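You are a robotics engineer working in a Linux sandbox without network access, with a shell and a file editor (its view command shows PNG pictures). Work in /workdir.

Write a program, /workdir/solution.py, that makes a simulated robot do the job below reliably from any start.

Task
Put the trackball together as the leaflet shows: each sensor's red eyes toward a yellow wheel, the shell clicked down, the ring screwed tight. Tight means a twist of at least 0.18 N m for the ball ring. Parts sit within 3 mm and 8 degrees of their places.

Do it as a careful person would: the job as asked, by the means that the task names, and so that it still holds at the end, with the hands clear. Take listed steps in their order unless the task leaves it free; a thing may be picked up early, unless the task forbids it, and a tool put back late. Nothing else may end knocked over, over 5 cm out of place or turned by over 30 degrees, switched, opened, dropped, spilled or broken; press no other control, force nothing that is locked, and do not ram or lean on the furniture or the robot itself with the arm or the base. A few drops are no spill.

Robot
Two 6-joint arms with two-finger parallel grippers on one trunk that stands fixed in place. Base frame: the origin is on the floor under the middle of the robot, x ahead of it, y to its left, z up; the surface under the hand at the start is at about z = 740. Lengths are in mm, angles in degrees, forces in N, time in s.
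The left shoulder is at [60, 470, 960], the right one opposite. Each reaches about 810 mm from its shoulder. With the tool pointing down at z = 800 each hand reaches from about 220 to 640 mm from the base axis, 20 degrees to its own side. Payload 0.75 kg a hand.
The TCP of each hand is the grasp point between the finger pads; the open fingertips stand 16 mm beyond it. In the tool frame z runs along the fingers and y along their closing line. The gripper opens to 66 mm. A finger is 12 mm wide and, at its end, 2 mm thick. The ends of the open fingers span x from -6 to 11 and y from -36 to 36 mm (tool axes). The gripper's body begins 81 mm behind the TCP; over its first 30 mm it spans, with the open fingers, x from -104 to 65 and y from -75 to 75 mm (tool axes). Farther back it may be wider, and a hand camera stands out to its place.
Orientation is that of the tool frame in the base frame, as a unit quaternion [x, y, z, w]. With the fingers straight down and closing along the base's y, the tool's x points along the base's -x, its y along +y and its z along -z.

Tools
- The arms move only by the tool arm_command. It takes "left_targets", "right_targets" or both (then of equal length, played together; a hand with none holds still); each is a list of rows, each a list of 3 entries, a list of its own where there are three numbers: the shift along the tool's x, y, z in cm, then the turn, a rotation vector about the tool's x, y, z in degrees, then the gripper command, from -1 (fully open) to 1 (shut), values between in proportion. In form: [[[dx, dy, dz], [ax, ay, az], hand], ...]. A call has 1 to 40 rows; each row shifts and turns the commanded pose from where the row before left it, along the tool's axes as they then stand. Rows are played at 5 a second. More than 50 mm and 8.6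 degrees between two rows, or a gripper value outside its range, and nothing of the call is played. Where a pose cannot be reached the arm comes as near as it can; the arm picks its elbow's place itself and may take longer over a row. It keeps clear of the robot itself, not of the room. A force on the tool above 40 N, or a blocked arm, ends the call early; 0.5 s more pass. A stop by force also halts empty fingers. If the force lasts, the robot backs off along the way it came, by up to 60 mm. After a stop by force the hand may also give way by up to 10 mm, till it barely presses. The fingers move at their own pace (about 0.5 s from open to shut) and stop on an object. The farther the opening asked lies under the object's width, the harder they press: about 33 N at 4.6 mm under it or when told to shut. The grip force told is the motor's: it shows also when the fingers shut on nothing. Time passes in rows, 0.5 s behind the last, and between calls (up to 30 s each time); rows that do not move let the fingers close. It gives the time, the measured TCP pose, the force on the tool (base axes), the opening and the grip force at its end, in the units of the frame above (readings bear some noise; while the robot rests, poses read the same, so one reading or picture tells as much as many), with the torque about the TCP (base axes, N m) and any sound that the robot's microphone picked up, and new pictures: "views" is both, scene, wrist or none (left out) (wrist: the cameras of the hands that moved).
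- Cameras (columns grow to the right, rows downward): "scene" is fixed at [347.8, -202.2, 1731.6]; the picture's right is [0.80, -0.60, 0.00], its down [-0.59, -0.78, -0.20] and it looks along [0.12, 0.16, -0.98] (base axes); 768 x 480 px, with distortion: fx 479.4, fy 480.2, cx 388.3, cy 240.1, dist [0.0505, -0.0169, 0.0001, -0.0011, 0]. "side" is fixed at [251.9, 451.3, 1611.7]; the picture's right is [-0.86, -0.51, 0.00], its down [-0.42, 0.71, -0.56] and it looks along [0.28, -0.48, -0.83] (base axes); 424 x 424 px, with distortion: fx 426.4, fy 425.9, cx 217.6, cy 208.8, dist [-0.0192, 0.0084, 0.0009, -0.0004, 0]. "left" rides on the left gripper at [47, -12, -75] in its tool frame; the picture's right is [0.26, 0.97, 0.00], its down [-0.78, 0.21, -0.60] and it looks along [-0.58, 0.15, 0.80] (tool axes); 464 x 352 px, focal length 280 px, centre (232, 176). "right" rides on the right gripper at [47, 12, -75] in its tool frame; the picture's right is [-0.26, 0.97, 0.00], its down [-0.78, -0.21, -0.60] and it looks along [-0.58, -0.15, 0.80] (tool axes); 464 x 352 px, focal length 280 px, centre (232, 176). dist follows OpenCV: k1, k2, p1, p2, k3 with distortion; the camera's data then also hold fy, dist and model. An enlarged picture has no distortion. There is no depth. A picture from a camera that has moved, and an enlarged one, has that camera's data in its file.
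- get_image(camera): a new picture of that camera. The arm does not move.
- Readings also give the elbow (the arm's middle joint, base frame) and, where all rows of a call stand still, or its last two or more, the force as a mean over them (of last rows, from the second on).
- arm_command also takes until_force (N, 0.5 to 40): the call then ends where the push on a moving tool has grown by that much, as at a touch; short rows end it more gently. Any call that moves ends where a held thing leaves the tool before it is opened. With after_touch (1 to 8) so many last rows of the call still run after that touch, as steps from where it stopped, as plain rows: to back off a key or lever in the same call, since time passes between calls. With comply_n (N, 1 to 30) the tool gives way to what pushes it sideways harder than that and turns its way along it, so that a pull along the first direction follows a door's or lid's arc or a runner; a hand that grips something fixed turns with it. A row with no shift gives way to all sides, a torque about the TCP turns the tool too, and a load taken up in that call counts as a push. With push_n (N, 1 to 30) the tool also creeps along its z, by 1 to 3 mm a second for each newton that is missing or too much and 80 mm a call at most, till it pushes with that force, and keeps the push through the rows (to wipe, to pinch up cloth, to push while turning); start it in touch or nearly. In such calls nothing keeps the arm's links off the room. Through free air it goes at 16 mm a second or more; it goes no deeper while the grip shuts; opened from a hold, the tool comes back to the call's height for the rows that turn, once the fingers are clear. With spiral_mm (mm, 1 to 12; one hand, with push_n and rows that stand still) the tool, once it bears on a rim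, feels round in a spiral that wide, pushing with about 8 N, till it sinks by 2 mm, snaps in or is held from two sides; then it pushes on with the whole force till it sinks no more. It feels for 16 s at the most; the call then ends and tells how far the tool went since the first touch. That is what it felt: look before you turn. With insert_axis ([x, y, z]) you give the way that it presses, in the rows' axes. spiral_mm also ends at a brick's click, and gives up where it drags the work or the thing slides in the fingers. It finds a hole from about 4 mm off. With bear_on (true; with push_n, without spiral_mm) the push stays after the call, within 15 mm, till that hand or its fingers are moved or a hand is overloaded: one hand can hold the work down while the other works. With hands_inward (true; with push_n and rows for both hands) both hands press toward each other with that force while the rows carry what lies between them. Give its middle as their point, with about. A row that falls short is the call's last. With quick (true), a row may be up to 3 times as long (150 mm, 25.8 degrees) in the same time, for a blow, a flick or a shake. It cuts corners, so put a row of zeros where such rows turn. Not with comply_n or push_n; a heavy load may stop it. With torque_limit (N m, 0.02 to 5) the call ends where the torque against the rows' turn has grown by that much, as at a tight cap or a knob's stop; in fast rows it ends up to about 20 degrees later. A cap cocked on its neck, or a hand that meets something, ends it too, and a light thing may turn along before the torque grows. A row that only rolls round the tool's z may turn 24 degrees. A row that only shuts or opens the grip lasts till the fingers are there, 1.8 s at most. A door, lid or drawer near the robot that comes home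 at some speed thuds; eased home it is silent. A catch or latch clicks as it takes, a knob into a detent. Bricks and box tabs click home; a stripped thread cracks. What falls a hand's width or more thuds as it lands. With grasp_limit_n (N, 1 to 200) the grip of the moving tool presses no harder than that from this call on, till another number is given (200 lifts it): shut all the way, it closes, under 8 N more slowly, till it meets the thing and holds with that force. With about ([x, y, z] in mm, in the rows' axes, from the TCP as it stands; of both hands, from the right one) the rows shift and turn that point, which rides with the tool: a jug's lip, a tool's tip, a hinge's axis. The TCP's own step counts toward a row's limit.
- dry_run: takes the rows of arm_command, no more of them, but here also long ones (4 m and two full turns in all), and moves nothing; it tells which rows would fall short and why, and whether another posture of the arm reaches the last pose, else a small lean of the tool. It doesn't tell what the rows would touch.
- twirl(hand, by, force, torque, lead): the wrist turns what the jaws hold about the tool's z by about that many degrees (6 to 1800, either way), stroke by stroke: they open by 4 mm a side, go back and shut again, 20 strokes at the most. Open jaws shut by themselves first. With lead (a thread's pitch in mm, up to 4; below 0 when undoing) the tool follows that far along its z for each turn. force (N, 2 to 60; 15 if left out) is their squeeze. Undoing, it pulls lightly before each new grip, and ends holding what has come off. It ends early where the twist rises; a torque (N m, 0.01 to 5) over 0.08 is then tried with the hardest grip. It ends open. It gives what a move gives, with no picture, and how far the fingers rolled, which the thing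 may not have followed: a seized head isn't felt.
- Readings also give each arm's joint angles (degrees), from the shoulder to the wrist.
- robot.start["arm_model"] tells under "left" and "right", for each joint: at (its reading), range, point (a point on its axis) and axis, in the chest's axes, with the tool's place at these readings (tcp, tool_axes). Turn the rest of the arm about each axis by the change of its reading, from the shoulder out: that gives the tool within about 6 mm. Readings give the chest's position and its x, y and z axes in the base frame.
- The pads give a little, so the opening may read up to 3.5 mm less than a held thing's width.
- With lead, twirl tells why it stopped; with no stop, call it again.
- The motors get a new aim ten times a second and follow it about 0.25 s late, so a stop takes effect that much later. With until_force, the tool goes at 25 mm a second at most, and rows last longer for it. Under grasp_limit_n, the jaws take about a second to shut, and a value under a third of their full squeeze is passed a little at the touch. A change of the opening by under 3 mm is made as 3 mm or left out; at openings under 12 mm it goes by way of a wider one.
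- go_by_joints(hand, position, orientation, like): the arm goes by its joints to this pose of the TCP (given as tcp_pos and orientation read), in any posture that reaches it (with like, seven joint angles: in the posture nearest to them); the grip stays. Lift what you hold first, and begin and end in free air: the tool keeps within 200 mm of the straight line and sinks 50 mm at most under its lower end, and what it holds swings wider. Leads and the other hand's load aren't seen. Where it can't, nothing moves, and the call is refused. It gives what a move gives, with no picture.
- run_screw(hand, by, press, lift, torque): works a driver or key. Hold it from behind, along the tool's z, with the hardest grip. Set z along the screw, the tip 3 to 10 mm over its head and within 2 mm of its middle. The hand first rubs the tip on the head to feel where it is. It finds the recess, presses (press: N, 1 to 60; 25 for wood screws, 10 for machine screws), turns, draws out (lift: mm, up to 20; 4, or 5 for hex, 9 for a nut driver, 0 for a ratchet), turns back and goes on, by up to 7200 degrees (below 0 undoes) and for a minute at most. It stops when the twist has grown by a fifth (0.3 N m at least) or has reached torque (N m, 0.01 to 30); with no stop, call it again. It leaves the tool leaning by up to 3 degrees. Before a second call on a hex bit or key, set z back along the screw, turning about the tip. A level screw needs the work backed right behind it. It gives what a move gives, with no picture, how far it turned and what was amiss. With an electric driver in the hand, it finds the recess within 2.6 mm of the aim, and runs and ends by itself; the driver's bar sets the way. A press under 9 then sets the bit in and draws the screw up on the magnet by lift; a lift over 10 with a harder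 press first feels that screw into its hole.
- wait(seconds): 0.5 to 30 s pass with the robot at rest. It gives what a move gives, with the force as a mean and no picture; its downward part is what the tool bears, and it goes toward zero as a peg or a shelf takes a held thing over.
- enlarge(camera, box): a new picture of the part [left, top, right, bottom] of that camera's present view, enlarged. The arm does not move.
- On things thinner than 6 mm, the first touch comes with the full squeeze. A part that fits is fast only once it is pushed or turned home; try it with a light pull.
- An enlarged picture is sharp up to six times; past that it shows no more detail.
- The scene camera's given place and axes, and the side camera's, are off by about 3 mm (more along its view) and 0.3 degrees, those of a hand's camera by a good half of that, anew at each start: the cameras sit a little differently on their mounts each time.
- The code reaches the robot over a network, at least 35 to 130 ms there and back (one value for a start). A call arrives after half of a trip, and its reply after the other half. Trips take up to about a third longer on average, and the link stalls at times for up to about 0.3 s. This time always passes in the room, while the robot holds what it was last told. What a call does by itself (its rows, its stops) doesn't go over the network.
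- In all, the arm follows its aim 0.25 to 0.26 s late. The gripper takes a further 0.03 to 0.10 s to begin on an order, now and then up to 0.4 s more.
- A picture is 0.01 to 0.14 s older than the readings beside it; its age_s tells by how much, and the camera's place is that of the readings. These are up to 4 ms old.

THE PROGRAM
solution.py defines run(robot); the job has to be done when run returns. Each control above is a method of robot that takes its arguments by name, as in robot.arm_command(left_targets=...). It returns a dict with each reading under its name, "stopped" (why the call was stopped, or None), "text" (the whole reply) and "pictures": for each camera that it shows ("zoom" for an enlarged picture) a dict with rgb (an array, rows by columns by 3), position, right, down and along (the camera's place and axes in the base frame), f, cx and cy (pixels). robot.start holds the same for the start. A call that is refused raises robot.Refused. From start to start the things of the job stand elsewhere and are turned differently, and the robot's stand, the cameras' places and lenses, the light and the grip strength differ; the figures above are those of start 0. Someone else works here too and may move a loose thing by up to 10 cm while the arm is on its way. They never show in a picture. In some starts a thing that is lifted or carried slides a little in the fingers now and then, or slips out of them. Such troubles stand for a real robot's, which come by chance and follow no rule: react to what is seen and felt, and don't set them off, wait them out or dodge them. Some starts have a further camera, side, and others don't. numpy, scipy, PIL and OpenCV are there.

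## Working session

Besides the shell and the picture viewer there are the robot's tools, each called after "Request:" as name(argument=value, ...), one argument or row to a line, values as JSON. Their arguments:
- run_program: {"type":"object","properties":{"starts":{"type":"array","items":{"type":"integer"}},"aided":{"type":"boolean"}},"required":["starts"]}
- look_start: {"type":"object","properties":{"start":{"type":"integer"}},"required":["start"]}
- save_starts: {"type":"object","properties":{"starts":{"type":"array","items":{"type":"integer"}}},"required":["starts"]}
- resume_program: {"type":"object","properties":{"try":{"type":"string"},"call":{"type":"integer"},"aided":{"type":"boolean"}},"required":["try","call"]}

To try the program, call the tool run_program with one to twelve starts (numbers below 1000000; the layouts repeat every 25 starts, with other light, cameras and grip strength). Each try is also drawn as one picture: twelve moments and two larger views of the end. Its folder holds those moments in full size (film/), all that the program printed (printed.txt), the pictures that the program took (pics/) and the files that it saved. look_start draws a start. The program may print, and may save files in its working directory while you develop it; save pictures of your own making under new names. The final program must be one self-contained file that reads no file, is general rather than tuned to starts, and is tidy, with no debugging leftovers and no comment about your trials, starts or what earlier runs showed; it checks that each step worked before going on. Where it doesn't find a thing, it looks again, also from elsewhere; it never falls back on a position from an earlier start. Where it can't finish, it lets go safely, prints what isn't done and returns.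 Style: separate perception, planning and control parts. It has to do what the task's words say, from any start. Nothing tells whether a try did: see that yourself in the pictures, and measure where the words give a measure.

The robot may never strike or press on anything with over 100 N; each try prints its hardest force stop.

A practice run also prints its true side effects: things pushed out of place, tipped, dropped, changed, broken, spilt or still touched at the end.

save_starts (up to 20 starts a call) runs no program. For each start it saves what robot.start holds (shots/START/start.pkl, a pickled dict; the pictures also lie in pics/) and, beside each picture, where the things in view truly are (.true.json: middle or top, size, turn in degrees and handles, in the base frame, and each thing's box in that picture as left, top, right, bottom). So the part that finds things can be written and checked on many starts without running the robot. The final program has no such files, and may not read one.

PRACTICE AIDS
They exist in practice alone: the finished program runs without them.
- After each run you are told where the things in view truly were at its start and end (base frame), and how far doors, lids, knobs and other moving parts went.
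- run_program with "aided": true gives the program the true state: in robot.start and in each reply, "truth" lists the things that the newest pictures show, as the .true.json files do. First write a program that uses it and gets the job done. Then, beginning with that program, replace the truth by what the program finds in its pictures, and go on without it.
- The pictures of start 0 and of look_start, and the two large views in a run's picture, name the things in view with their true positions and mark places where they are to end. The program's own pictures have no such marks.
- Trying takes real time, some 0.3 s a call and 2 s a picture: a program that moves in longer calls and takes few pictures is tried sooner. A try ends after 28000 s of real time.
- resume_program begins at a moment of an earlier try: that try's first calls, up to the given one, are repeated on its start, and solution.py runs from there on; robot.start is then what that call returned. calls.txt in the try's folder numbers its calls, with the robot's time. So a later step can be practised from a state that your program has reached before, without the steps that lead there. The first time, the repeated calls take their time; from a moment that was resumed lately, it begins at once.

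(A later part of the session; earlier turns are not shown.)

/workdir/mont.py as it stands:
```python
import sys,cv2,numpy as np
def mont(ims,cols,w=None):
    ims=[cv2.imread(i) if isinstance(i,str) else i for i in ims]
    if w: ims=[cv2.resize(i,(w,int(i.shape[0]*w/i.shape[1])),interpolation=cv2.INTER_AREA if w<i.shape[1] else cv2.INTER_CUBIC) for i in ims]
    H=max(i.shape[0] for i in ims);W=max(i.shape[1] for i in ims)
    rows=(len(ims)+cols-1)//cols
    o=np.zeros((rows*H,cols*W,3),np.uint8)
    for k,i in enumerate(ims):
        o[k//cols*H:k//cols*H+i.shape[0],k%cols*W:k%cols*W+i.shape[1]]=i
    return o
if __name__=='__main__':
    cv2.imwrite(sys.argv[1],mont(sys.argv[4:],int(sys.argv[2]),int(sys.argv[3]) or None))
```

```bash
cd /workdir; ls; ls src runs; wc -l src/*.py *.py
```

```text
__pycache__
an1.py
an2.py
an3.py
an4.py
baseP.pkl
dev.py
devlib.py
exp2.py
exp_ctl.py
fitbase.py
fitbase2.py
fitfinger.py
fitfinger0.py
fitparts.py
fitparts2.py
kin0.py
mont.py
ortho.py
pics
runs
shots
showlog.py
solution.py
src
start0
truths.py
v
runs:
003_start0
004_start0
005_start0
006_start20
007_start20
008_start20
009_start20
010_start20
011_start20
012_start20
013_start20
014_start20
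015_start20
016_start20
017_start20
018_start20
019_start20

src:
00_head.py
05_const.py
10_geometry.py
20_shapes.py
30_edges.py
36_handcam.py
40_chain.py
60_arm.py
    9 src/00_head.py
    2 src/05_const.py
  153 src/10_geometry.py
  118 src/20_shapes.py
  223 src/30_edges.py
   38 src/36_handcam.py
   60 src/40_chain.py
  148 src/60_arm.py
   15 an1.py
    6 an2.py
   13 an3.py
   21 an4.py
   65 dev.py
   44 devlib.py
   11 exp2.py
   63 exp_ctl.py
   32 fitbase.py
   23 fitbase2.py
   42 fitfinger.py
   32 fitfinger0.py
   33 fitparts.py
   32 fitparts2.py
   54 kin0.py
   12 mont.py
   17 ortho.py
    5 showlog.py
    2 solution.py
   12 truths.py
 1285 total
```

```bash
cd /workdir; cat src/00_head.py src/05_const.py src/10_geometry.py src/20_shapes.py
```

```text
"""Assemble the trackball: rollers, sensors, shell, ball and ring, in the leaflet's order."""
import itertools

import cv2
import numpy as np
from scipy import ndimage
from scipy.optimize import least_squares
from scipy.spatial import ConvexHull
from scipy.spatial.transform import Rotation
DARK_LEVEL = 12.0
EDGE_LEVEL = 0.02
# ----------------------------------------------------------------------------- geometry

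X, Y, Z = np.eye(3)
DOWN = np.diag([-1.0, 1.0, -1.0])


def unit(v):
    v = np.asarray(v, float)
    return v / np.maximum(np.linalg.norm(v, axis=-1, keepdims=True), 1e-12)


def turn(vector):
    """Rotation matrix of a rotation vector in degrees."""
    return cv2.Rodrigues(np.radians(np.asarray(vector, float)))[0]


def turn_of(rotation):
    """Rotation vector, in degrees, of a rotation matrix."""
    return Rotation.from_matrix(rotation).as_rotvec(degrees=True)


def turn_between(a, b):
    """The shortest rotation that takes direction a to direction b."""
    axis = np.cross(unit(a), unit(b))
    return turn(unit(axis) * np.degrees(np.arctan2(np.linalg.norm(axis), unit(a) @ unit(b))))


def pose(position=(0, 0, 0), rotation=None):
    frame = np.eye(4)
    frame[:3, 3] = position
    if rotation is not None:
        frame[:3, :3] = rotation
    return frame


def flat(x, y, z, yaw):
    return pose((x, y, z), turn(Z * yaw))


def inv(frame):
    return pose(-frame[:3, :3].T @ frame[:3, 3], frame[:3, :3].T)


def apply(frame, points):
    return np.asarray(points, float) @ frame[:3, :3].T + frame[:3, 3]


def shifted(frame, shift):
    return pose(frame[:3, 3] + shift, frame[:3, :3])


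def blend(a, b, share):
    rotation = a[:3, :3] @ turn(turn_of(a[:3, :3].T @ b[:3, :3]) * share)
    return pose(a[:3, 3] + (b[:3, 3] - a[:3, 3]) * share, rotation)


def gap(a, b):
    """Distance and angle between two poses."""
    return np.linalg.norm(a[:3, 3] - b[:3, 3]), np.linalg.norm(turn_of(a[:3, :3].T @ b[:3, :3]))


def heading(vector):
    return np.degrees(np.arctan2(vector[1], vector[0]))


def angle(a, b):
    return np.degrees(np.arccos(np.clip(unit(a) @ unit(b), -1, 1)))


def wrap(degrees):
    return (degrees + 180) % 360 - 180


class Solid:
    """A convex body of one colour. Edges between nearly parallel faces count only as outline."""

    def __init__(self, corners, colour, trace=True):
        self.corners = np.asarray(corners, float)
        self.colour = np.asarray(colour, float)
        self.trace = trace
        hull = ConvexHull(self.corners)
        self.planes = hull.equations[np.unique(np.round(hull.equations, 4) + 0.0, axis=0, return_index=True)[1]]
        ends, sides = [], []
        for i, (triangle, others) in enumerate(zip(hull.simplices, hull.neighbors)):
            for k, j in enumerate(others):
                if j > i and hull.equations[i, :3] @ hull.equations[j, :3] < 0.99999:
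                    ends.append(self.corners[np.delete(triangle, k)])
                    sides.append(hull.equations[[i, j], :3])
        self.ends, self.sides = np.array(ends), np.array(sides)

    def moved(self, frame):
        return Solid(apply(frame, self.corners), self.colour, self.trace)


def block(xs, ys, zs, colour, trace=True):
    return Solid(list(itertools.product(xs, ys, zs)), colour, trace)


def prism(axis, span, outline, colour, trace=True):
    """An outline, given in the other two coordinates, drawn out along an axis."""
    return Solid([np.insert(np.array(p, float), axis, s) for p in outline for s in span], colour, trace)


def circle(radius, count=32, start=0.0):
    a = np.radians(start) + np.arange(count) * 2 * np.pi / count
    return radius * np.stack([np.cos(a), np.sin(a)], 1)


def tube(inner, outer, zs, colour, count=32):
    a, b = circle(inner, count), circle(outer, count)
    return [prism(2, zs, [a[k - 1], a[k], b[k - 1], b[k]], colour) for k in range(count)]


class Shape:
    """A rigid thing made of solids, with points sampled along its edges."""

    def __init__(self, solids, spacing=1.0):
        self.solids = solids
        self.colours = np.array([s.colour for s in solids])
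        self.corners = np.concatenate([s.corners for s in solids])
        self.middles = np.array([(s.corners.max(0) + s.corners.min(0)) / 2 for s in solids])
        self.radii = np.array([np.linalg.norm(s.corners - m, axis=1).max() for s, m in zip(solids, self.middles)])
        points, tangents, sides = [], [], []
        for solid in solids:
            for (a, b), side in zip(solid.ends, solid.sides) if solid.trace else ():
                count = max(1, int(np.linalg.norm(b - a) / spacing))
                points.append(a + np.outer((np.arange(count) + 0.5) / count, b - a))
                tangents.append(np.tile(unit(b - a), (count, 1)))
                sides.append(np.tile(side, (count, 1, 1)))
        if points:
            self.points, self.tangents, self.sides = map(np.concatenate, (points, tangents, sides))

    def cast(self, eye, rays):
        """Distance, solid (or -1) and face normal that each unit ray from the eye meets first."""
        depth, which, normal = np.full(len(rays), np.inf), np.full(len(rays), -1), np.zeros((len(rays), 3))
        offsets = self.middles - eye
        miss = (offsets ** 2).sum(1) - (rays @ offsets.T) ** 2
        for k, solid in enumerate(self.solids):
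            near = np.flatnonzero(miss[:, k] <= self.radii[k] ** 2)
            if not len(near):
                continue
            slope = rays[near] @ solid.planes[:, :3].T
            slope[np.abs(slope) < 1e-9] = 1e-9
            along = -(solid.planes[:, :3] @ eye + solid.planes[:, 3]) / slope
            entries = np.where(slope < 0, along, -np.inf)
            face, enter = entries.argmax(1), entries.max(1)
            hit = (enter > 0) & (enter < np.where(slope > 0, along, np.inf).min(1)) & (enter < depth[near])
            depth[near[hit]], which[near[hit]], normal[near[hit]] = enter[hit], k, solid.planes[face[hit], :3]
        return depth, which, normal

    def clearance(self, points):
        """A lower bound of each point's distance from the shape; negative inside."""
        return np.min([(points @ s.planes[:, :3].T + s.planes[:, 3]).max(1) for s in self.solids], 0)
# ----------------------------------------------------------------------------- the shapes of the things

INK, BLACK, RUBBER, GREY, STEEL = (25, 25, 27), (32, 32, 34), (55, 56, 60), (85, 88, 94), (150, 150, 150)
WHITE, CREAM, BUTTON, YELLOW = (222, 220, 210), (225, 215, 185), (130, 130, 132), (220, 165, 40)
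GREEN, RED, BLUE, SKY, SLATE = (35, 115, 60), (190, 45, 42), (45, 75, 135), (120, 170, 205), (75, 110, 145)

TABLE = 740.0
TIP = pose((2.3, 0.0, 18.0))
SIDES = (-1, 1)


def finger(side, opening):
    inner = opening / 2
    wedge = [(x, side * (inner + y), z) for x, z in ((4.83, 0.0), (-4.83, -0.6)) for y in (-0.05, 1.85)]
    wedge += [(x, side * (inner + y), -80) for x, y in ((21.0, 7.6), (-34.3, 8.2), (20.6, 37.5), (-34.3, 37.5))]
    knuckle = prism(1, (side * (inner + 7), side * (inner + 28)), circle(11.5, 12) + (13.75, -66.6), INK, False)
    return [Solid(wedge, INK), knuckle]


def fingers(opening):
    return Shape(finger(-1, opening) + finger(1, opening))


def cradles(spans, end, floor, axis, colour):
    """Two forks and two end walls for an axle along x."""
    seat, top, solids = axis - 3.1, axis + 3.5, []
    for span in spans:
        solids.append(block(span, (-6.35, 6.35), (floor, seat), colour))
        for s in SIDES:
            prong = [(s * 3.26, seat), (s * 6.35, seat), (s * 6.35, top), (s * 4.53, top), (s * 3.26, top - 2)]
            solids.append(prism(0, span, prong, colour))
    for s in SIDES:
        wall = [(s * end, floor), (s * (end + 2.1), floor), (s * (end + 2.1), top), (s * (end + 1.16), top), (s * end, top - 2.1)]
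        solids.append(prism(1, (-6.35, 6.35), wall, colour))
    return solids


def encoder_cradles(floor, axis, colour):
    return cradles([(-16.1, -10.95), (20.95, 26.55)], 26.5, floor, axis, colour)


def idler_cradles(floor, axis, colour):
    return cradles([(-18.05, -12.45), (12.45, 18.05)], 18.0, floor, axis, colour)


def slot(inner, outer, zs, bevel, colour):
    """A pocket for a board that stands across x; inner and outer are half sizes."""
    solids = []
    for s, axis in itertools.product(SIDES, (0, 1)):
        a, b, reach = s * inner[axis], s * outer[axis], outer[1 - axis]
        outline = [(a, zs[0]), (b, zs[0]), (b, zs[1]), (a + s * bevel, zs[1]), (a, zs[1] - bevel)]
        solids.append(prism(1 - axis, (-reach, reach), outline, colour))
    return solids


def placed(solids, frame):
    return [solid.moved(frame) for solid in solids]


# Places in the base's frame: its origin is on the table, the circuit board with the switches lies toward -y.
NECK = 12.65
ENCODER_SEATS = [flat(-13.1, NECK + 21.93, 20, 0), flat(21.93, NECK - 13.1, 20, 90)]
IDLER_SEAT = flat(-15.6, NECK - 15.6, 20, -45)
SENSOR_SEATS = [seat @ pose((-32.62, 0, 0)) for seat in ENCODER_SEATS]
SHELL_SEAT = pose((0, 0, 8))
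BALL_SEAT = pose((0, NECK, 32))
RING_SEAT = pose((0, NECK, 35))


def base_solids():
    solids = [block((-54.65, 54.65), (-67.05, 67.05), (2, 7.95), GREY)]
    for s in SIDES:
        solids.append(block((s * 49.78, s * 51.67), (-64.1, 64.1), (7.95, 12.3), GREY))
        solids.append(block((-51.67, 51.67), (s * 62.2, s * 64.1), (7.95, 12.3), GREY))
        solids.append(block((s * 18.5, s * 31.45), (-53.35, -47.5), (9.6, 15.85), BLACK))
        solids.append(block((s * 23.4, s * 26.55), (-51.5, -49.35), (15.85, 17.2), RED))
    solids += [block((-42, 42), (-58.4, -42.45), (7.95, 9.6), GREEN), block((-9, 9), (-53.6, -47.25), (9.6, 12.6), BLACK)]
    for seat in ENCODER_SEATS:
        solids += placed(encoder_cradles(-12.05, 0, WHITE), seat)
    for seat in SENSOR_SEATS:
        solids += placed(slot((0.85, 12.15), (3.82, 15.12), (-12.05, -4.07), 1.11, BLACK), seat)
    return solids + placed(idler_cradles(-12.05, 0, WHITE), IDLER_SEAT)


def shell_solids():
    buttons = [block((s * 5.2, s * 44.85), (-60.15, -38.45), (27.1, 30.2), BUTTON) for s in SIDES]
    neck = placed(tube(20.0, 22.7, (27.1, 31.9), CREAM), pose((0, NECK, 0)))
    return [block((-55, 55), (-67.5, 67.5), (0, 27.1), CREAM)] + buttons + neck


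def holder_solids(half_width):
    return [block((-half_width, half_width), (-85, 85), (0, 10), SKY), block((-half_width, half_width), (81, 85), (10, 28), SKY)]


SENSOR_STANDS = [pose((50.5, 31.8, 22)), pose((50.5, -42.5, 22))]


def roller_holder_solids():
    solids = holder_solids(85) + placed(idler_cradles(10, 23, SLATE), pose((-38.6, -54.6, 0)))
    for y in (44.7, -2.4):
        solids += placed(encoder_cradles(10, 23, SLATE), pose((-38.6, y, 0)))
    for stand in SENSOR_STANDS:
        solids += placed(slot((1.7, 13.2), (4.1, 15.6), (-12, -4.9), 0.05, SLATE), stand)
    return solids


def rod(span, radius, colour):
    return prism(0, span, circle(radius, 40), colour)


BASE = Shape(base_solids(), 0.7)
ENCODER = Shape([rod((-26, 26), 3, STEEL), rod((-9.45, 18.95), 6.03, RUBBER), rod((-22.85, -20.3), 10, YELLOW)], 0.4)
IDLER = Shape([rod((-17.5, 17.5), 3, STEEL), rod((-11.2, 11.2), 6.03, WHITE)], 0.4)
SENSOR = Shape([block((-0.8, 0.8), (-12, 12), (-12, 12), GREEN), block((0.8, 4.75), (-6, 6), (5.65, 11.3), BLACK)], 0.4)
SHELL = Shape(shell_solids(), 0.8)
RING = Shape(tube(23, 26.8, (0, 9.5), BLUE) + tube(17.1, 23, (6.2, 9.5), BLUE), 0.5)
ROLLER_HOLDER = Shape(roller_holder_solids(), 1.0)
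SHELL_HOLDER = Shape(holder_solids(110), 1.5)
```

```bash
cd /workdir; cat src/30_edges.py src/36_handcam.py
```

```text
# ----------------------------------------------------------------------------- perception: fitting shapes to edges

class View:
    """A picture with its pinhole camera; frame is the camera's pose in the axes that things are fitted in."""

    def __init__(self, picture, frame=None):
        self.picture, self.rgb = picture, picture["rgb"]
        self.f, self.centre = picture["f"], np.array([picture["cx"], picture["cy"]]) - 0.5
        self.size = np.array(self.rgb.shape[1::-1])
        self.frame = camera_pose(picture) if frame is None else frame
        self.log = cv2.GaussianBlur(np.log(self.rgb.astype(np.float32) + DARK_LEVEL), (0, 0), 0.8)

    def project(self, points):
        local = apply(inv(self.frame), points)
        return self.centre + self.f * local[..., :2] / np.maximum(local[..., 2:], 1.0)

    def rays(self, pixels):
        plane = (np.asarray(pixels, float) - self.centre) / self.f
        return unit(np.concatenate([plane, np.ones_like(plane[..., :1])], -1)) @ self.frame[:3, :3].T

    def at_height(self, pixels, z):
        rays = self.rays(pixels)
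        return self.frame[:3, 3] + rays * ((z - self.frame[2, 3]) / rays[..., 2:])

    def inside(self, pixels, margin=0):
        return ((pixels >= margin) & (pixels <= self.size - 1 - margin)).all(-1)

    def scale(self, point):
        """Pixels per millimetre at a point."""
        return self.f / max(apply(inv(self.frame), point)[2], 1.0)


def camera_pose(picture):
    axes = np.array([picture["right"], picture["down"], picture["along"]], float).T
    return pose(picture["position"], Rotation.from_matrix(axes).as_matrix())


def sample(image, pixels):
    pixels = pixels.astype(np.float32)
    return cv2.remap(image, pixels[..., 0], pixels[..., 1], cv2.INTER_LINEAR, borderMode=cv2.BORDER_REPLICATE)


def first_hits(view, pixels, things):
    """Distance, thing, colour (nan: nothing) and normal that is seen at each pixel."""
    rays = view.rays(pixels)
    depth, owner = np.full(len(rays), np.inf), np.full(len(rays), -1)
    colour, normal = np.full((len(rays), 3), np.nan), np.zeros((len(rays), 3))
    for k, (shape, frame) in enumerate(things):
        d, which, n = shape.cast(apply(inv(frame), view.frame[:3, 3]), rays @ frame[:3, :3])
        nearer = d < depth
        depth[nearer], owner[nearer] = d[nearer], k
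        colour[nearer], normal[nearer] = shape.colours[which[nearer]], n[nearer] @ frame[:3, :3].T
    return depth, owner, colour, normal


class Outline:
    """The edge points of a shape that a view should show, and the change of colour across each."""

    def __init__(self, view, shape, frame, others=(), most=900, margin=3.0):
        self.view = view
        to_eye = apply(inv(frame), view.frame[:3, 3]) - shape.points
        facing = np.einsum("nkj,nj->nk", shape.sides, unit(to_eye)) > 0
        smooth = (shape.sides[:, 0] * shape.sides[:, 1]).sum(1) > 0.9
        keep = np.where(smooth, facing.sum(1) == 1, facing.any(1))
        keep &= view.inside(view.project(apply(frame, shape.points)), 3)
        index = np.flatnonzero(keep)
        index = index[np.linspace(0, len(index) - 1, min(len(index), 3 * most)).astype(int)]
        self.index, self.points, self.tangents = index, shape.points[index], shape.tangents[index]
        self.step, self.weight = np.zeros((len(index), 3)), np.ones(len(index))
        if not len(index):
            return
        pixels, normals = self.locate(frame)
        distance = np.linalg.norm(to_eye[index], axis=1)
        own = [(shape, frame)]
        eye = apply(inv(frame), view.frame[:3, 3])
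        keep = shape.cast(eye, -unit(to_eye[index]))[0] > distance - 0.4
        for side in (-margin, 0, margin) if others else ():
            keep &= first_hits(view, pixels + side * normals, others)[0] > distance - 0.4
        (d0, _, c0, n0), (d1, _, c1, n1) = (first_hits(view, pixels + s * normals, own) for s in (-1.2, 1.2))
        step = np.log(c1 + DARK_LEVEL) - np.log(c0 + DARK_LEVEL)
        same = np.abs(step).max(1) < 0.01
        keep &= ~(same & ((n0 * n1).sum(1) > 0.85)) & (np.isfinite(d0) | np.isfinite(d1))
        step = np.nan_to_num(step)
        known = np.linalg.norm(step, axis=1) > 0.6
        self.step = np.where(known[:, None], unit(step), 0.0)
        self.weight = np.where(same, 0.5, 1.0)
        keep = np.flatnonzero(keep)
        self.select(keep[np.linspace(0, len(keep) - 1, min(len(keep), most)).astype(int)])

    def select(self, keep):
        for name in ("index", "points", "tangents", "step", "weight"):
            setattr(self, name, getattr(self, name)[keep])

    def locate(self, frame):
        pixels = self.view.project(apply(frame, self.points))
        along = unit(self.view.project(apply(frame, self.points + 0.1 * self.tangents)) - pixels)
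        return pixels, along[:, ::-1] * [-1, 1]

    def responses(self, frame, reach):
        """Edge strength along each point's normal, from -reach to reach pixels."""
        pixels, normals = self.locate(frame)
        offsets = np.arange(-reach - 1, reach + 2)
        line = pixels[:, None] + normals[:, None] * offsets[None, :, None]
        along = normals[:, None, ::-1] * [-1, 1]
        profile = sum(sample(self.view.log, line + s * along) for s in (-1.0, 0.0, 1.0)) / 3
        slope = (profile[:, 2:] - profile[:, :-2]) / 2
        signed = np.einsum("nkc,nc->nk", slope, self.step)
        return pixels, normals, np.where(self.step.any(1)[:, None], signed, np.linalg.norm(slope, axis=2))

    def search(self, frame, reach):
        """Note the strongest few edges that cross each point's normal."""
        self.pixels, self.normals, strength = self.responses(frame, reach + 1)
        left, mid, right = strength[:, :-2], strength[:, 1:-1], strength[:, 2:]
        peaks = np.where((mid > left) & (mid >= right) & (mid > EDGE_LEVEL), mid, 0)
        fine = 0.5 * (left - right) / np.minimum(left - 2 * mid + right, -1e-6)
        best = np.argsort(-peaks, axis=1)[:, :3]
        self.strength = np.take_along_axis(peaks, best, 1)
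        self.offsets = best - reach + np.clip(np.take_along_axis(fine, best, 1), -0.5, 0.5)
        self.strength[self.strength < 0.2 * self.strength[:, :1]] = 0

    def misses(self, frame, points=None):
        """Signed distance in pixels to the nearest noted edge, and that edge's strength."""
        moved = self.view.project(apply(frame, self.points if points is None else points)) - self.pixels
        miss = np.where(self.strength > 0, (moved * self.normals).sum(1)[:, None] - self.offsets, 1e3)
        nearest = np.abs(miss).argmin(1)[:, None]
        return np.take_along_axis(miss, nearest, 1)[:, 0], np.take_along_axis(self.strength, nearest, 1)[:, 0]

    def jacobian(self, frame):
        """Pixels along the normals per shift (mm) and turn (degrees) about the shape's origin."""
        lever = self.points @ frame[:3, :3].T
        local = apply(inv(self.view.frame), lever + frame[:3, 3])
        pull = np.c_[self.normals, -(self.normals * local[:, :2]).sum(1) / local[:, 2]] * self.view.f / local[:, 2:]
        pull = pull @ self.view.frame[:3, :3].T
        return np.c_[pull, np.radians(np.cross(lever, pull))]


class Fit:
    """A fitted pose, the share of the expected edges that were found, and the pose's uncertainty."""

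    def __init__(self, frame, score=0.0, count=0, spread=None):
        self.frame, self.score, self.count = frame, score, count
        self.spread = np.full(6, np.inf) if spread is None else spread


def fit_shape(views, shape, frame, others=(), **options):
    return fit_shapes([(view, shape) for view in views], frame, others, **options)


def fit_shapes(seen, frame, others=(), reaches=(8, 4, 3), slack=(20, 20, 20, 10, 10, 10), most=700, prior=None):
    """Pull shapes onto the edges of their views; slack is how far each freedom may go from the prior."""
    guess, stiffness = frame if prior is None else prior, np.diag(4.0 / np.square(np.asarray(slack, float)))
    for reach in reaches:
        outlines = [Outline(view, shape, frame, others, most) for view, shape in seen]
        outlines = [o for o in outlines if len(o.index) > 5]
        if not outlines:
            return Fit(frame)
        for outline in outlines:
            outline.search(frame, reach)
        for width in np.geomspace(1.3 * reach, max(0.45 * reach, 1.5), 6):
            away = np.r_[frame[:3, 3] - guess[:3, 3], turn_of(frame[:3, :3] @ guess[:3, :3].T)]
            normal, pull = stiffness.copy(), -stiffness @ away
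            for outline in outlines:
                miss, strength = outline.misses(frame)
                weight = outline.weight * np.minimum(strength / 0.12, 1) * np.maximum(1 - (miss / width) ** 2, 0) ** 2
                jacobian = outline.jacobian(frame)
                normal += jacobian.T @ (jacobian * weight[:, None])
                pull -= jacobian.T @ (weight * miss)
            step = np.linalg.solve(normal, pull)
            frame = pose(frame[:3, 3] + step[:3], turn(step[3:]) @ frame[:3, :3])
    weights = np.concatenate([o.weight for o in outlines])
    found = np.concatenate([np.abs(o.misses(frame)[0]) < 1.0 for o in outlines])
    return Fit(frame, weights[found].sum() / weights.sum(), int(found.sum()), 2 * np.sqrt(np.diag(np.linalg.inv(normal))))


def edge_votes(outline, frame, radius, stride):
    """How well the outline meets edges when it is slid over the picture by up to radius pixels."""
    small = cv2.resize(cv2.GaussianBlur(outline.view.log, (0, 0), 0.6 * stride), None, fx=1 / stride, fy=1 / stride,
                       interpolation=cv2.INTER_AREA)
    reach = int(radius / stride)
    pad = reach + 2
    gy, gx = (np.pad(g, ((pad, pad), (pad, pad), (0, 0))) for g in np.gradient(small, axis=(0, 1)))
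    votes = np.zeros((2 * reach + 1, 2 * reach + 1), np.float32)
    pixels, normals = outline.locate(frame)
    seen = outline.view.inside(pixels)
    for pixel, (nx, ny), step, weight in zip(pixels[seen], normals[seen], outline.step[seen], outline.weight[seen]):
        u, v = np.round((pixel + 0.5) / stride - 0.5).astype(int) + 2
        window = np.s_[v:v + 2 * reach + 1, u:u + 2 * reach + 1]
        tint = (step if step.any() else np.full(3, 0.58)).astype(np.float32)
        ax, ay = gx[window] @ tint, gy[window] @ tint
        across = ax * nx + ay * ny
        across = across if step.any() else np.abs(across)
        votes += weight * np.maximum(across - np.abs(ay * nx - ax * ny), 0) / (np.hypot(ax, ay) + 0.06)
    return votes / max(outline.weight.sum(), 1.0), reach


def find_shape(view, shape, frame, others=(), radius=12.0, spins=(0,), slack=(20, 20, 20, 10, 10, 10), tries=3, swing=False):
    """Search a view for a shape up to radius mm from the guess, and fit the best matches.

    With swing the guess is turned about the camera, as when the camera's direction is in doubt; else it is shifted.
    """
    outline = Outline(view, shape, frame, others, most=220)
    if len(outline.index) < 8:
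        return Fit(frame)
    middle = apply(frame, outline.points.mean(0))
    eye, reach = view.frame[:3, 3], radius * view.scale(middle)
    stride = int(np.clip(np.ceil(reach / 30), 2, 4))
    peaks = []
    for spin in spins:
        spun = pose(middle, turn(frame[:3, 2] * spin)) @ pose(-middle) @ frame
        votes, half = edge_votes(outline, spun, reach, stride)
        for v, u in np.argwhere(votes == ndimage.maximum_filter(votes, 5)):
            peaks.append((votes[v, u], spun, (np.array([u, v]) - half) * stride))
    peaks.sort(key=lambda peak: -peak[0])
    best = Fit(frame)
    for votes, spun, slide in peaks[:tries]:
        if votes < 0.7 * peaks[0][0]:
            break
        swivel = pose(eye, turn_between(middle - eye, view.rays(view.project(middle) + slide))) @ pose(-eye)
        start = swivel @ spun if swing else shifted(spun, apply(swivel, middle) - middle)
        fit = fit_shape([view], shape, start, others, reaches=(3 * stride + 2, 5, 3, 3), slack=slack, most=450)
        if fit.score > best.score:
            best = fit
    return best
# ----------------------------------------------------------------------------- perception: the hand's camera

def hand_view(arm, points=None, margin=0.0):
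    """A picture from the hand; with points, enlarged to hold them and a margin in mm around them."""
    frame = arm.hand @ arm.mount
    if points is None:
        return View(arm.robot.get_image(camera=arm.side)["pictures"][arm.side], frame)
    return View(enlarged(arm.robot, arm.side, View(arm.robot.start["pictures"][arm.side], frame), points, margin), frame)


def enlarged(robot, camera, view, points, margin):
    pixels, pad = view.project(points), margin * view.scale(np.mean(points, 0))
    low, high = pixels.min(0) - pad, pixels.max(0) + pad
    half = np.clip(((high - low) / view.size).max(), 1 / 6, 1) * view.size / 2
    middle = np.clip((low + high) / 2, half, view.size - half)
    box = np.r_[middle - half, middle + half].round().astype(int).tolist()
    return robot.enlarge(camera=camera, box=box)["pictures"]["zoom"]


def own_fingers(arm):
    return [(fingers(arm.opening), arm.hand)]


def calibrate_mount(arm):
    """Find how the camera sits by the look of the fingers at two openings."""
    seen = []
    for opening in (16.0, 50.0):
        arm.grip(opening)
        seen.append((View(hand_view(arm).picture, arm.mount), fingers(arm.opening)))
    best, best_score = np.eye(4), 0.0
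    for view, shape in seen:
        guess = find_shape(view, shape, np.eye(4), radius=5.0, slack=(3, 3, 3, 0.15, 0.15, 0.15)).frame
        fit = fit_shapes(seen, guess, reaches=(6, 4, 3), slack=(3, 3, 3, 0.15, 0.15, 0.15))
        if fit.score > best_score:
            best, best_score = fit.frame, fit.score
    if best_score > 0.55:
        arm.mount = inv(best) @ arm.mount
    return best_score
```

```bash
cd /workdir; cat src/40_chain.py src/60_arm.py dev.py exp2.py
```

```text
# ----------------------------------------------------------------------------- planning: the arm's kinematics

JOINTS = [0, 1, 3, 4, 5, 6]
WRIST_REACH = 578.0


class Chain:
    """Kinematics of one arm up to the point between its fingertips, with joint angles in degrees."""

    def __init__(self, model, chest):
        self.rest = np.array(model["at"], float)[JOINTS]
        self.limits = np.array(model["range"], float)[JOINTS]
        self.points = apply(chest, np.array(model["point"], float)[JOINTS])
        self.axes = unit(np.array(model["axis"], float)[JOINTS]) @ chest[:3, :3].T
        self.tool = chest @ pose(model["tcp"], Rotation.from_matrix(np.array(model["tool_axes"]).T).as_matrix()) @ TIP

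    def links(self, joints):
        """The tool's pose, and each joint's point and axis."""
        rotation, shift, points, axes = np.eye(3), np.zeros(3), [], []
        for point, axis, change in zip(self.points, self.axes, joints - self.rest):
            points.append(rotation @ point + shift)
            axes.append(rotation @ axis)
            rotation = rotation @ turn(axis * change)
            shift = points[-1] - rotation @ point
        return pose(shift, rotation) @ self.tool, np.array(points), np.array(axes)

    def forward(self, joints):
        return self.links(joints)[0]

    def jacobian(self, joints):
        """The tool's pose, and its shift (mm) and turn (degrees) per degree of each joint."""
        tool, points, axes = self.links(joints)
        return tool, np.r_[np.radians(np.cross(axes, tool[:3, 3] - points)).T, axes.T]

    def inverse(self, target, joints):
        """Joint angles near the given ones that reach the target, or None."""
        joints = np.array(joints, float)
        for _ in range(25):
            tool, jacobian = self.jacobian(joints)
            error = np.r_[target[:3, 3] - tool[:3, 3], turn_of(target[:3, :3] @ tool[:3, :3].T)]
            if np.abs(error).max() < 0.002:
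                return joints
            step = np.linalg.solve(jacobian.T @ jacobian + 1e-5 * np.eye(6), jacobian.T @ error)
            joints += step / max(1.0, np.abs(step).max() / 25)
        return None

    def reach(self, target):
        """Joint angles, elbow up and well within the limits, that reach the target, or None."""
        wrist = apply(target, apply(inv(self.tool), self.points[4])) - self.points[1]
        if np.linalg.norm(wrist) > WRIST_REACH:
            return None
        seed = np.array([-heading(wrist), 35.0, 75.0, 0.0, 60.0, 0.0])
        rest = self.forward(seed)[:3, :3].T @ target[:3, :3]
        seed[5] = np.sign(self.axes[5] @ self.tool[:3, 2]) * heading(rest[:2, 0] + [rest[1, 1], -rest[0, 1]])
        joints = self.inverse(target, seed)
        if joints is None:
            return None
        joints[5] = wrap(joints[5])
        roomy = (joints > self.limits[:, 0] + 7).all() and (joints < self.limits[:, 1] - 7).all()
        return joints if roomy and joints[4] > 12 and abs(joints[3]) < 85 else None
# ----------------------------------------------------------------------------- control: one arm

SLACK = np.array([0.35, 0.77, 0.3, 0.05, 0.08, 0.22])
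STIFFNESS = np.radians([45.0, 150.0, 170.0, 10.0, 37.0, 10.0]) * 1000
FULL_OPENING = 66.0


class Setback(Exception):
    """A step did not go as planned; the job looks again and retries."""


class Arm:
    """Moves the point between the fingertips, making up for the joints' friction, sag and zero errors."""

    def __init__(self, robot, side):
        start = robot.start
        self.robot, self.side, self.sign = robot, side, 1 if side == "left" else -1
        chest = pose(start["chest position"], Rotation.from_matrix(np.array(start["chest axes"]).T).as_matrix())
        self.chain = Chain(start["arm_model"][side], chest)
        self.zero_error = np.zeros(6)
        self.sag = np.array([0.0, -0.45, 0.3, 0.0, -0.2, 0.0])
        self.doubt = 1.0
        self.take(start)
        self.aim = self.chain.forward(self.joints)
        self.asked = FULL_OPENING
        lens = apply(inv(self.aim), start["pictures"][side]["position"])
        self.mount = pose(lens, turn(Z * -15 * self.sign) @ turn(Y * -36.65) @ turn(Z * 90))

    def take(self, reply):
        def read(name):
            return np.array(reply[f"{self.side}_{name}"], float)

        reading = pose(read("tcp_pos"), Rotation.from_quat(read("orientation")).as_matrix()) @ TIP
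        rough = read("joint angles")[JOINTS]
        exact = self.chain.inverse(reading, rough)
        self.joints = rough if exact is None else exact
        self.opening, self.force = float(read("gripper_width")), read("ft_force")
        self.reply = reply

    @property
    def hand(self):
        return self.chain.forward(self.joints + self.zero_error)

    def learn_hand(self, hand):
        """Take the hand's pose as seen against a known thing."""
        joints = self.chain.inverse(hand, self.joints + self.zero_error)
        if joints is not None:
            self.zero_error = joints - self.joints

    def rest(self, seconds=0.5):
        self.take(self.robot.wait(seconds=seconds))

    def play(self, aims, **options):
        """Send aims as rows, rounded as the robot rounds them."""
        rows, grip = [], float(np.clip(1 - 2 * self.asked / FULL_OPENING, -1, 1))
        for aim in aims:
            distance, twist = gap(self.aim @ inv(TIP), aim @ inv(TIP))
            for left in range(int(max(distance / 45, twist / 8)) + 1, 0, -1):
                change = TIP @ inv(self.aim) @ blend(self.aim, aim, 1 / left) @ inv(TIP)
                shift, spin = change[:3, 3].round(1), turn_of(change[:3, :3]).round(1)
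                self.aim = self.aim @ inv(TIP) @ pose(shift, turn(spin)) @ TIP
                rows.append([(shift / 10).round(2).tolist(), spin.tolist(), grip])
        for first in range(0, len(rows), 40):
            self.take(self.robot.arm_command(**{f"{self.side}_targets": rows[first:first + 40]}, **options))
            if self.reply["stopped"]:
                self.forget_aim()
                raise Setback(f"the {self.side} arm was stopped: {self.reply['stopped']}")

    def forget_aim(self):
        self.aim, self.doubt = self.chain.forward(self.joints + self.sag), 1.0

    def follow(self, *legs):
        """Run through legs of true joint angles, each joint leading by its slack in the way that it goes."""
        here, aims = self.joints, []
        for leg in legs:
            readings = np.array(leg) - self.zero_error
            ways = np.clip(np.diff(np.r_[[here], readings], axis=0) * len(leg) / 0.1, -1, 1)
            aims += [self.chain.forward(q + self.sag + way * SLACK) for q, way in zip([here, *readings], [ways[0], *ways])]
            self.doubt = min(1.0, self.doubt + np.abs(readings[-1] - here)[:3].max() / 25)
            here = readings[-1]
        self.play(aims + aims[-1:])
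        return here - self.joints, np.abs(ways[-1]) > 0.9

    def follow_freely(self, *legs):
        """Follow legs through free air, and learn the joints' sag from where they end."""
        short, moved = self.follow(*legs)
        self.sag += np.clip(short, -1.5, 1.5) * moved * max(self.doubt, 0.2) * 0.9
        self.doubt *= 0.4

    def line(self, start, end, step):
        """True joint angles along a straight line, easing in and out."""
        distance, twist = gap(start, end)
        count = int(max(distance / step, twist / 4)) + 1
        shares = (np.arange(count) + 1) / count
        leg = [self.joints + self.zero_error]
        for share in shares + 0.5 * np.sin(2 * np.pi * shares) / (-2 * np.pi):
            leg.append(self.chain.inverse(blend(start, end, share), leg[-1]))
            if leg[-1] is None:
                raise Setback(f"the {self.side} arm cannot reach")
        return leg[1:]

    def glide(self, target, step=6.0):
        self.follow_freely(self.line(self.hand, target, step))

    def swing(self, target):
        """Go by the joints, at a height between those of both ends."""
        start, end = self.joints + self.zero_error, self.chain.reach(target)
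        if end is None:
            raise Setback(f"the {self.side} arm cannot reach")
        count = int(max(gap(self.hand, target)[0] / 18, np.abs(end - start).max() / 4)) + 2
        shares = (np.arange(count) + 1) / count
        leg = []
        for share in shares + 0.7 * np.sin(2 * np.pi * shares) / (-2 * np.pi):
            joints = start + (end - start) * share
            hand = self.chain.forward(joints)
            hand[2, 3] = self.hand[2, 3] + (target[2, 3] - self.hand[2, 3]) * share
            level = self.chain.inverse(hand, joints)
            leg.append(joints if level is None else level)
        self.follow_freely(leg)

    def settle(self, target, within=0.5, tries=8):
        """Come down onto the target until the hand is that near to it sideways; returns whether it is."""
        for _ in range(tries):
            above = shifted(target, 2 * Z)
            if self.hand[2, 3] > above[2, 3]:
                self.follow_freely(self.line(self.hand, target, 3.0))
            else:
                self.follow_freely(self.line(self.hand, above, 3.0), self.line(above, target, 3.0))
            miss = self.hand[:3, 3] - target[:3, 3]
            if np.abs(miss[:2]).max() < within and abs(miss[2]) < within + 0.8:
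                return True
        return False

    def nudge(self, shift, step=1.5):
        """Shift the aim without turning it, which the arm does most truly."""
        count = int(np.ceil(np.linalg.norm(shift) / step))
        self.play([shifted(self.aim, shift * (k + 1) / count) for k in range(count)])

    def lean(self, hand, force, rows=4):
        """Aim so far beyond the given pose that the soft joints press with this force there."""
        joints = self.chain.inverse(hand, self.joints + self.zero_error)
        lead = self.chain.jacobian(joints)[1][:3].T @ force * np.degrees(1) / STIFFNESS
        aim = self.chain.forward(joints - self.zero_error + self.sag + lead + SLACK * np.clip(lead / 0.1, -1, 1))
        self.play([blend(self.aim, aim, min(1.0, (k + 1) / rows)) for k in range(rows + 1)])

    def grip(self, opening, **options):
        self.asked = opening
        self.play([self.aim] * 3, **options)
# dev helper: exec the source parts into one namespace
import glob,pickle,sys,json,os
def load(skip=()):
    ns={}
    for f in sorted(glob.glob('/workdir/src/*.py')):
        if os.path.basename(f) in skip: continue
        exec(compile(open(f).read(),f,'exec'),ns)
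    return ns
globals().update(load())
np.set_printoptions(suppress=True,precision=2,linewidth=200)
from mont import mont
def draw(view,items,others=(),k=2,gain=1.0,img=None):
    im=view.rgb[...,::-1] if img is None else img
    if gain!=1: im=(255*(im/255.)**(1/gain)).astype(np.uint8)
    im=cv2.resize(im,None,fx=k,fy=k,interpolation=cv2.INTER_CUBIC)
    for shape,frame in items:
        o=Outline(view,shape,frame,others,most=3000)
        if len(o.index)==0: continue
        o.search(frame,3); m,_=o.misses(frame)
        for p,mm,st in zip(o.pixels,m,o.step):
            c=(0,255,0) if abs(mm)<1 else (0,0,255)
            cv2.circle(im,tuple(int(x) for x in np.round(((p+.5)*k-.5)*16)),12,c,-1,cv2.LINE_AA,4)
    return im
def refine(make,params,free,groups,rounds=(5,3,3,2),fixed_pose=False,spacing=0.7,slack=(20,20,20,10,10,10),most=1500):
    """groups: list of dict(views, frame, others); fits free params of make(params)->solids"""
    P=dict(params)
    for reach in rounds:
        sh=Shape(make(P),spacing)
        # derivative of sample points by nearest corners
        D=[]
        for n in free:
            Q=dict(P); Q[n]+=1e-3; s2=make(Q); d=[]
            for a,b in zip(sh.solids,s2):
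                if not a.trace: continue
                dc=(b.corners-a.corners)/1e-3
                for e0,e1 in a.ends:
                    i0=np.abs(a.corners-e0).sum(1).argmin(); i1=np.abs(a.corners-e1).sum(1).argmin()
                    c=max(1,int(np.linalg.norm(e1-e0)/spacing)); t=((np.arange(c)+.5)/c)[:,None]
                    d.append(dc[i0]*(1-t)+dc[i1]*t)
            D.append(np.concatenate(d))
        D=np.array(D); x=np.zeros(len(free))
        for g in groups:
            g['o']=[o for o in (Outline(v,sh,g['frame'],g.get('others',()),most) for v in g['views']) if len(o.index)>5]
            for o in g['o']: o.search(g['frame'],reach)
        N=len(free)+6*len(groups)
        for width in np.geomspace(1.3*reach,max(.45*reach,1.2),8):
            H=np.eye(N)*0.05; b=np.zeros(N); tot=[]
            H[:len(free),:len(free)]+=np.eye(len(free))*1.0
            for gi,g in enumerate(groups):
                sl=np.r_[np.arange(len(free)),len(free)+6*gi+np.arange(6)]
                H[sl[-6:],sl[-6:]]+=4/np.square(np.array(g.get('slack',slack),float))
                for o in g['o']:
                    pts=o.points+np.einsum('k,knj->nj',x,D[:,o.index])
                    m,st=o.misses(g['frame'],pts)
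                    w=o.weight*np.minimum(st/.12,1)*np.maximum(1-(m/width)**2,0)**2
                    Jp=o.jacobian(g['frame']); Jx=np.einsum('nj,knj->nk',Jp[:,:3]@g['frame'][:3,:3],D[:,o.index])
                    Jm=np.c_[Jx,Jp]; H[np.ix_(sl,sl)]+=Jm.T@(Jm*w[:,None]); b[sl]-=Jm.T@(w*m); tot.append(np.abs(m)<1)
            s=np.linalg.solve(H,b); x+=s[:len(free)]
            for gi,g in enumerate(groups):
                d=s[len(free)+6*gi:][:6]; g['frame']=pose(g['frame'][:3,3]+d[:3],turn(d[3:])@g['frame'][:3,:3])
        for n,v in zip(free,x): P[n]+=v
        print('reach',reach,'inl',np.concatenate(tot).mean().round(3))
    sd=np.sqrt(np.diag(np.linalg.inv(H)))
    print(', '.join('%s=%.2f(%.2f)'%(n,P[n],e) for n,e in zip(free,sd)))
    return P
from dev import *
def run(robot):
    L=Arm(robot,'left'); R=Arm(robot,'right')
    R.swing(pose([330,-420,950],DOWN))
    for C,Rot in((np.array([310,30,830.]),DOWN),(np.array([566,470,830.]),DOWN),(np.array([310,30,830.]),turn(Z*-60)@DOWN)):
      L.swing(pose(C+60*Z,Rot))
      for step,still in((2,0),(2,5),(.6,0),(4,0)):
        L.glide(pose(C+10*Z,Rot)); L.glide(pose(C,Rot)); L.nudge(-4*Z); Q=[];P=[]
        for i in range(12):
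            L.play([shifted(L.aim,-step*Z)]*(1+still)); Q.append(L.joints-L.chain.inverse(L.aim,L.joints)); P.append(L.hand[:3,3])
        Q=np.array(Q); P=np.array(P); e=unit(C[:2]-[60,470]); print(C[:2],step,still,'sd',Q.std(0),'radial sd %.2f'%(P[:,:2]@e).std(),'w',*(Q[:,4]-Q[:,4].mean()).round(1))
```

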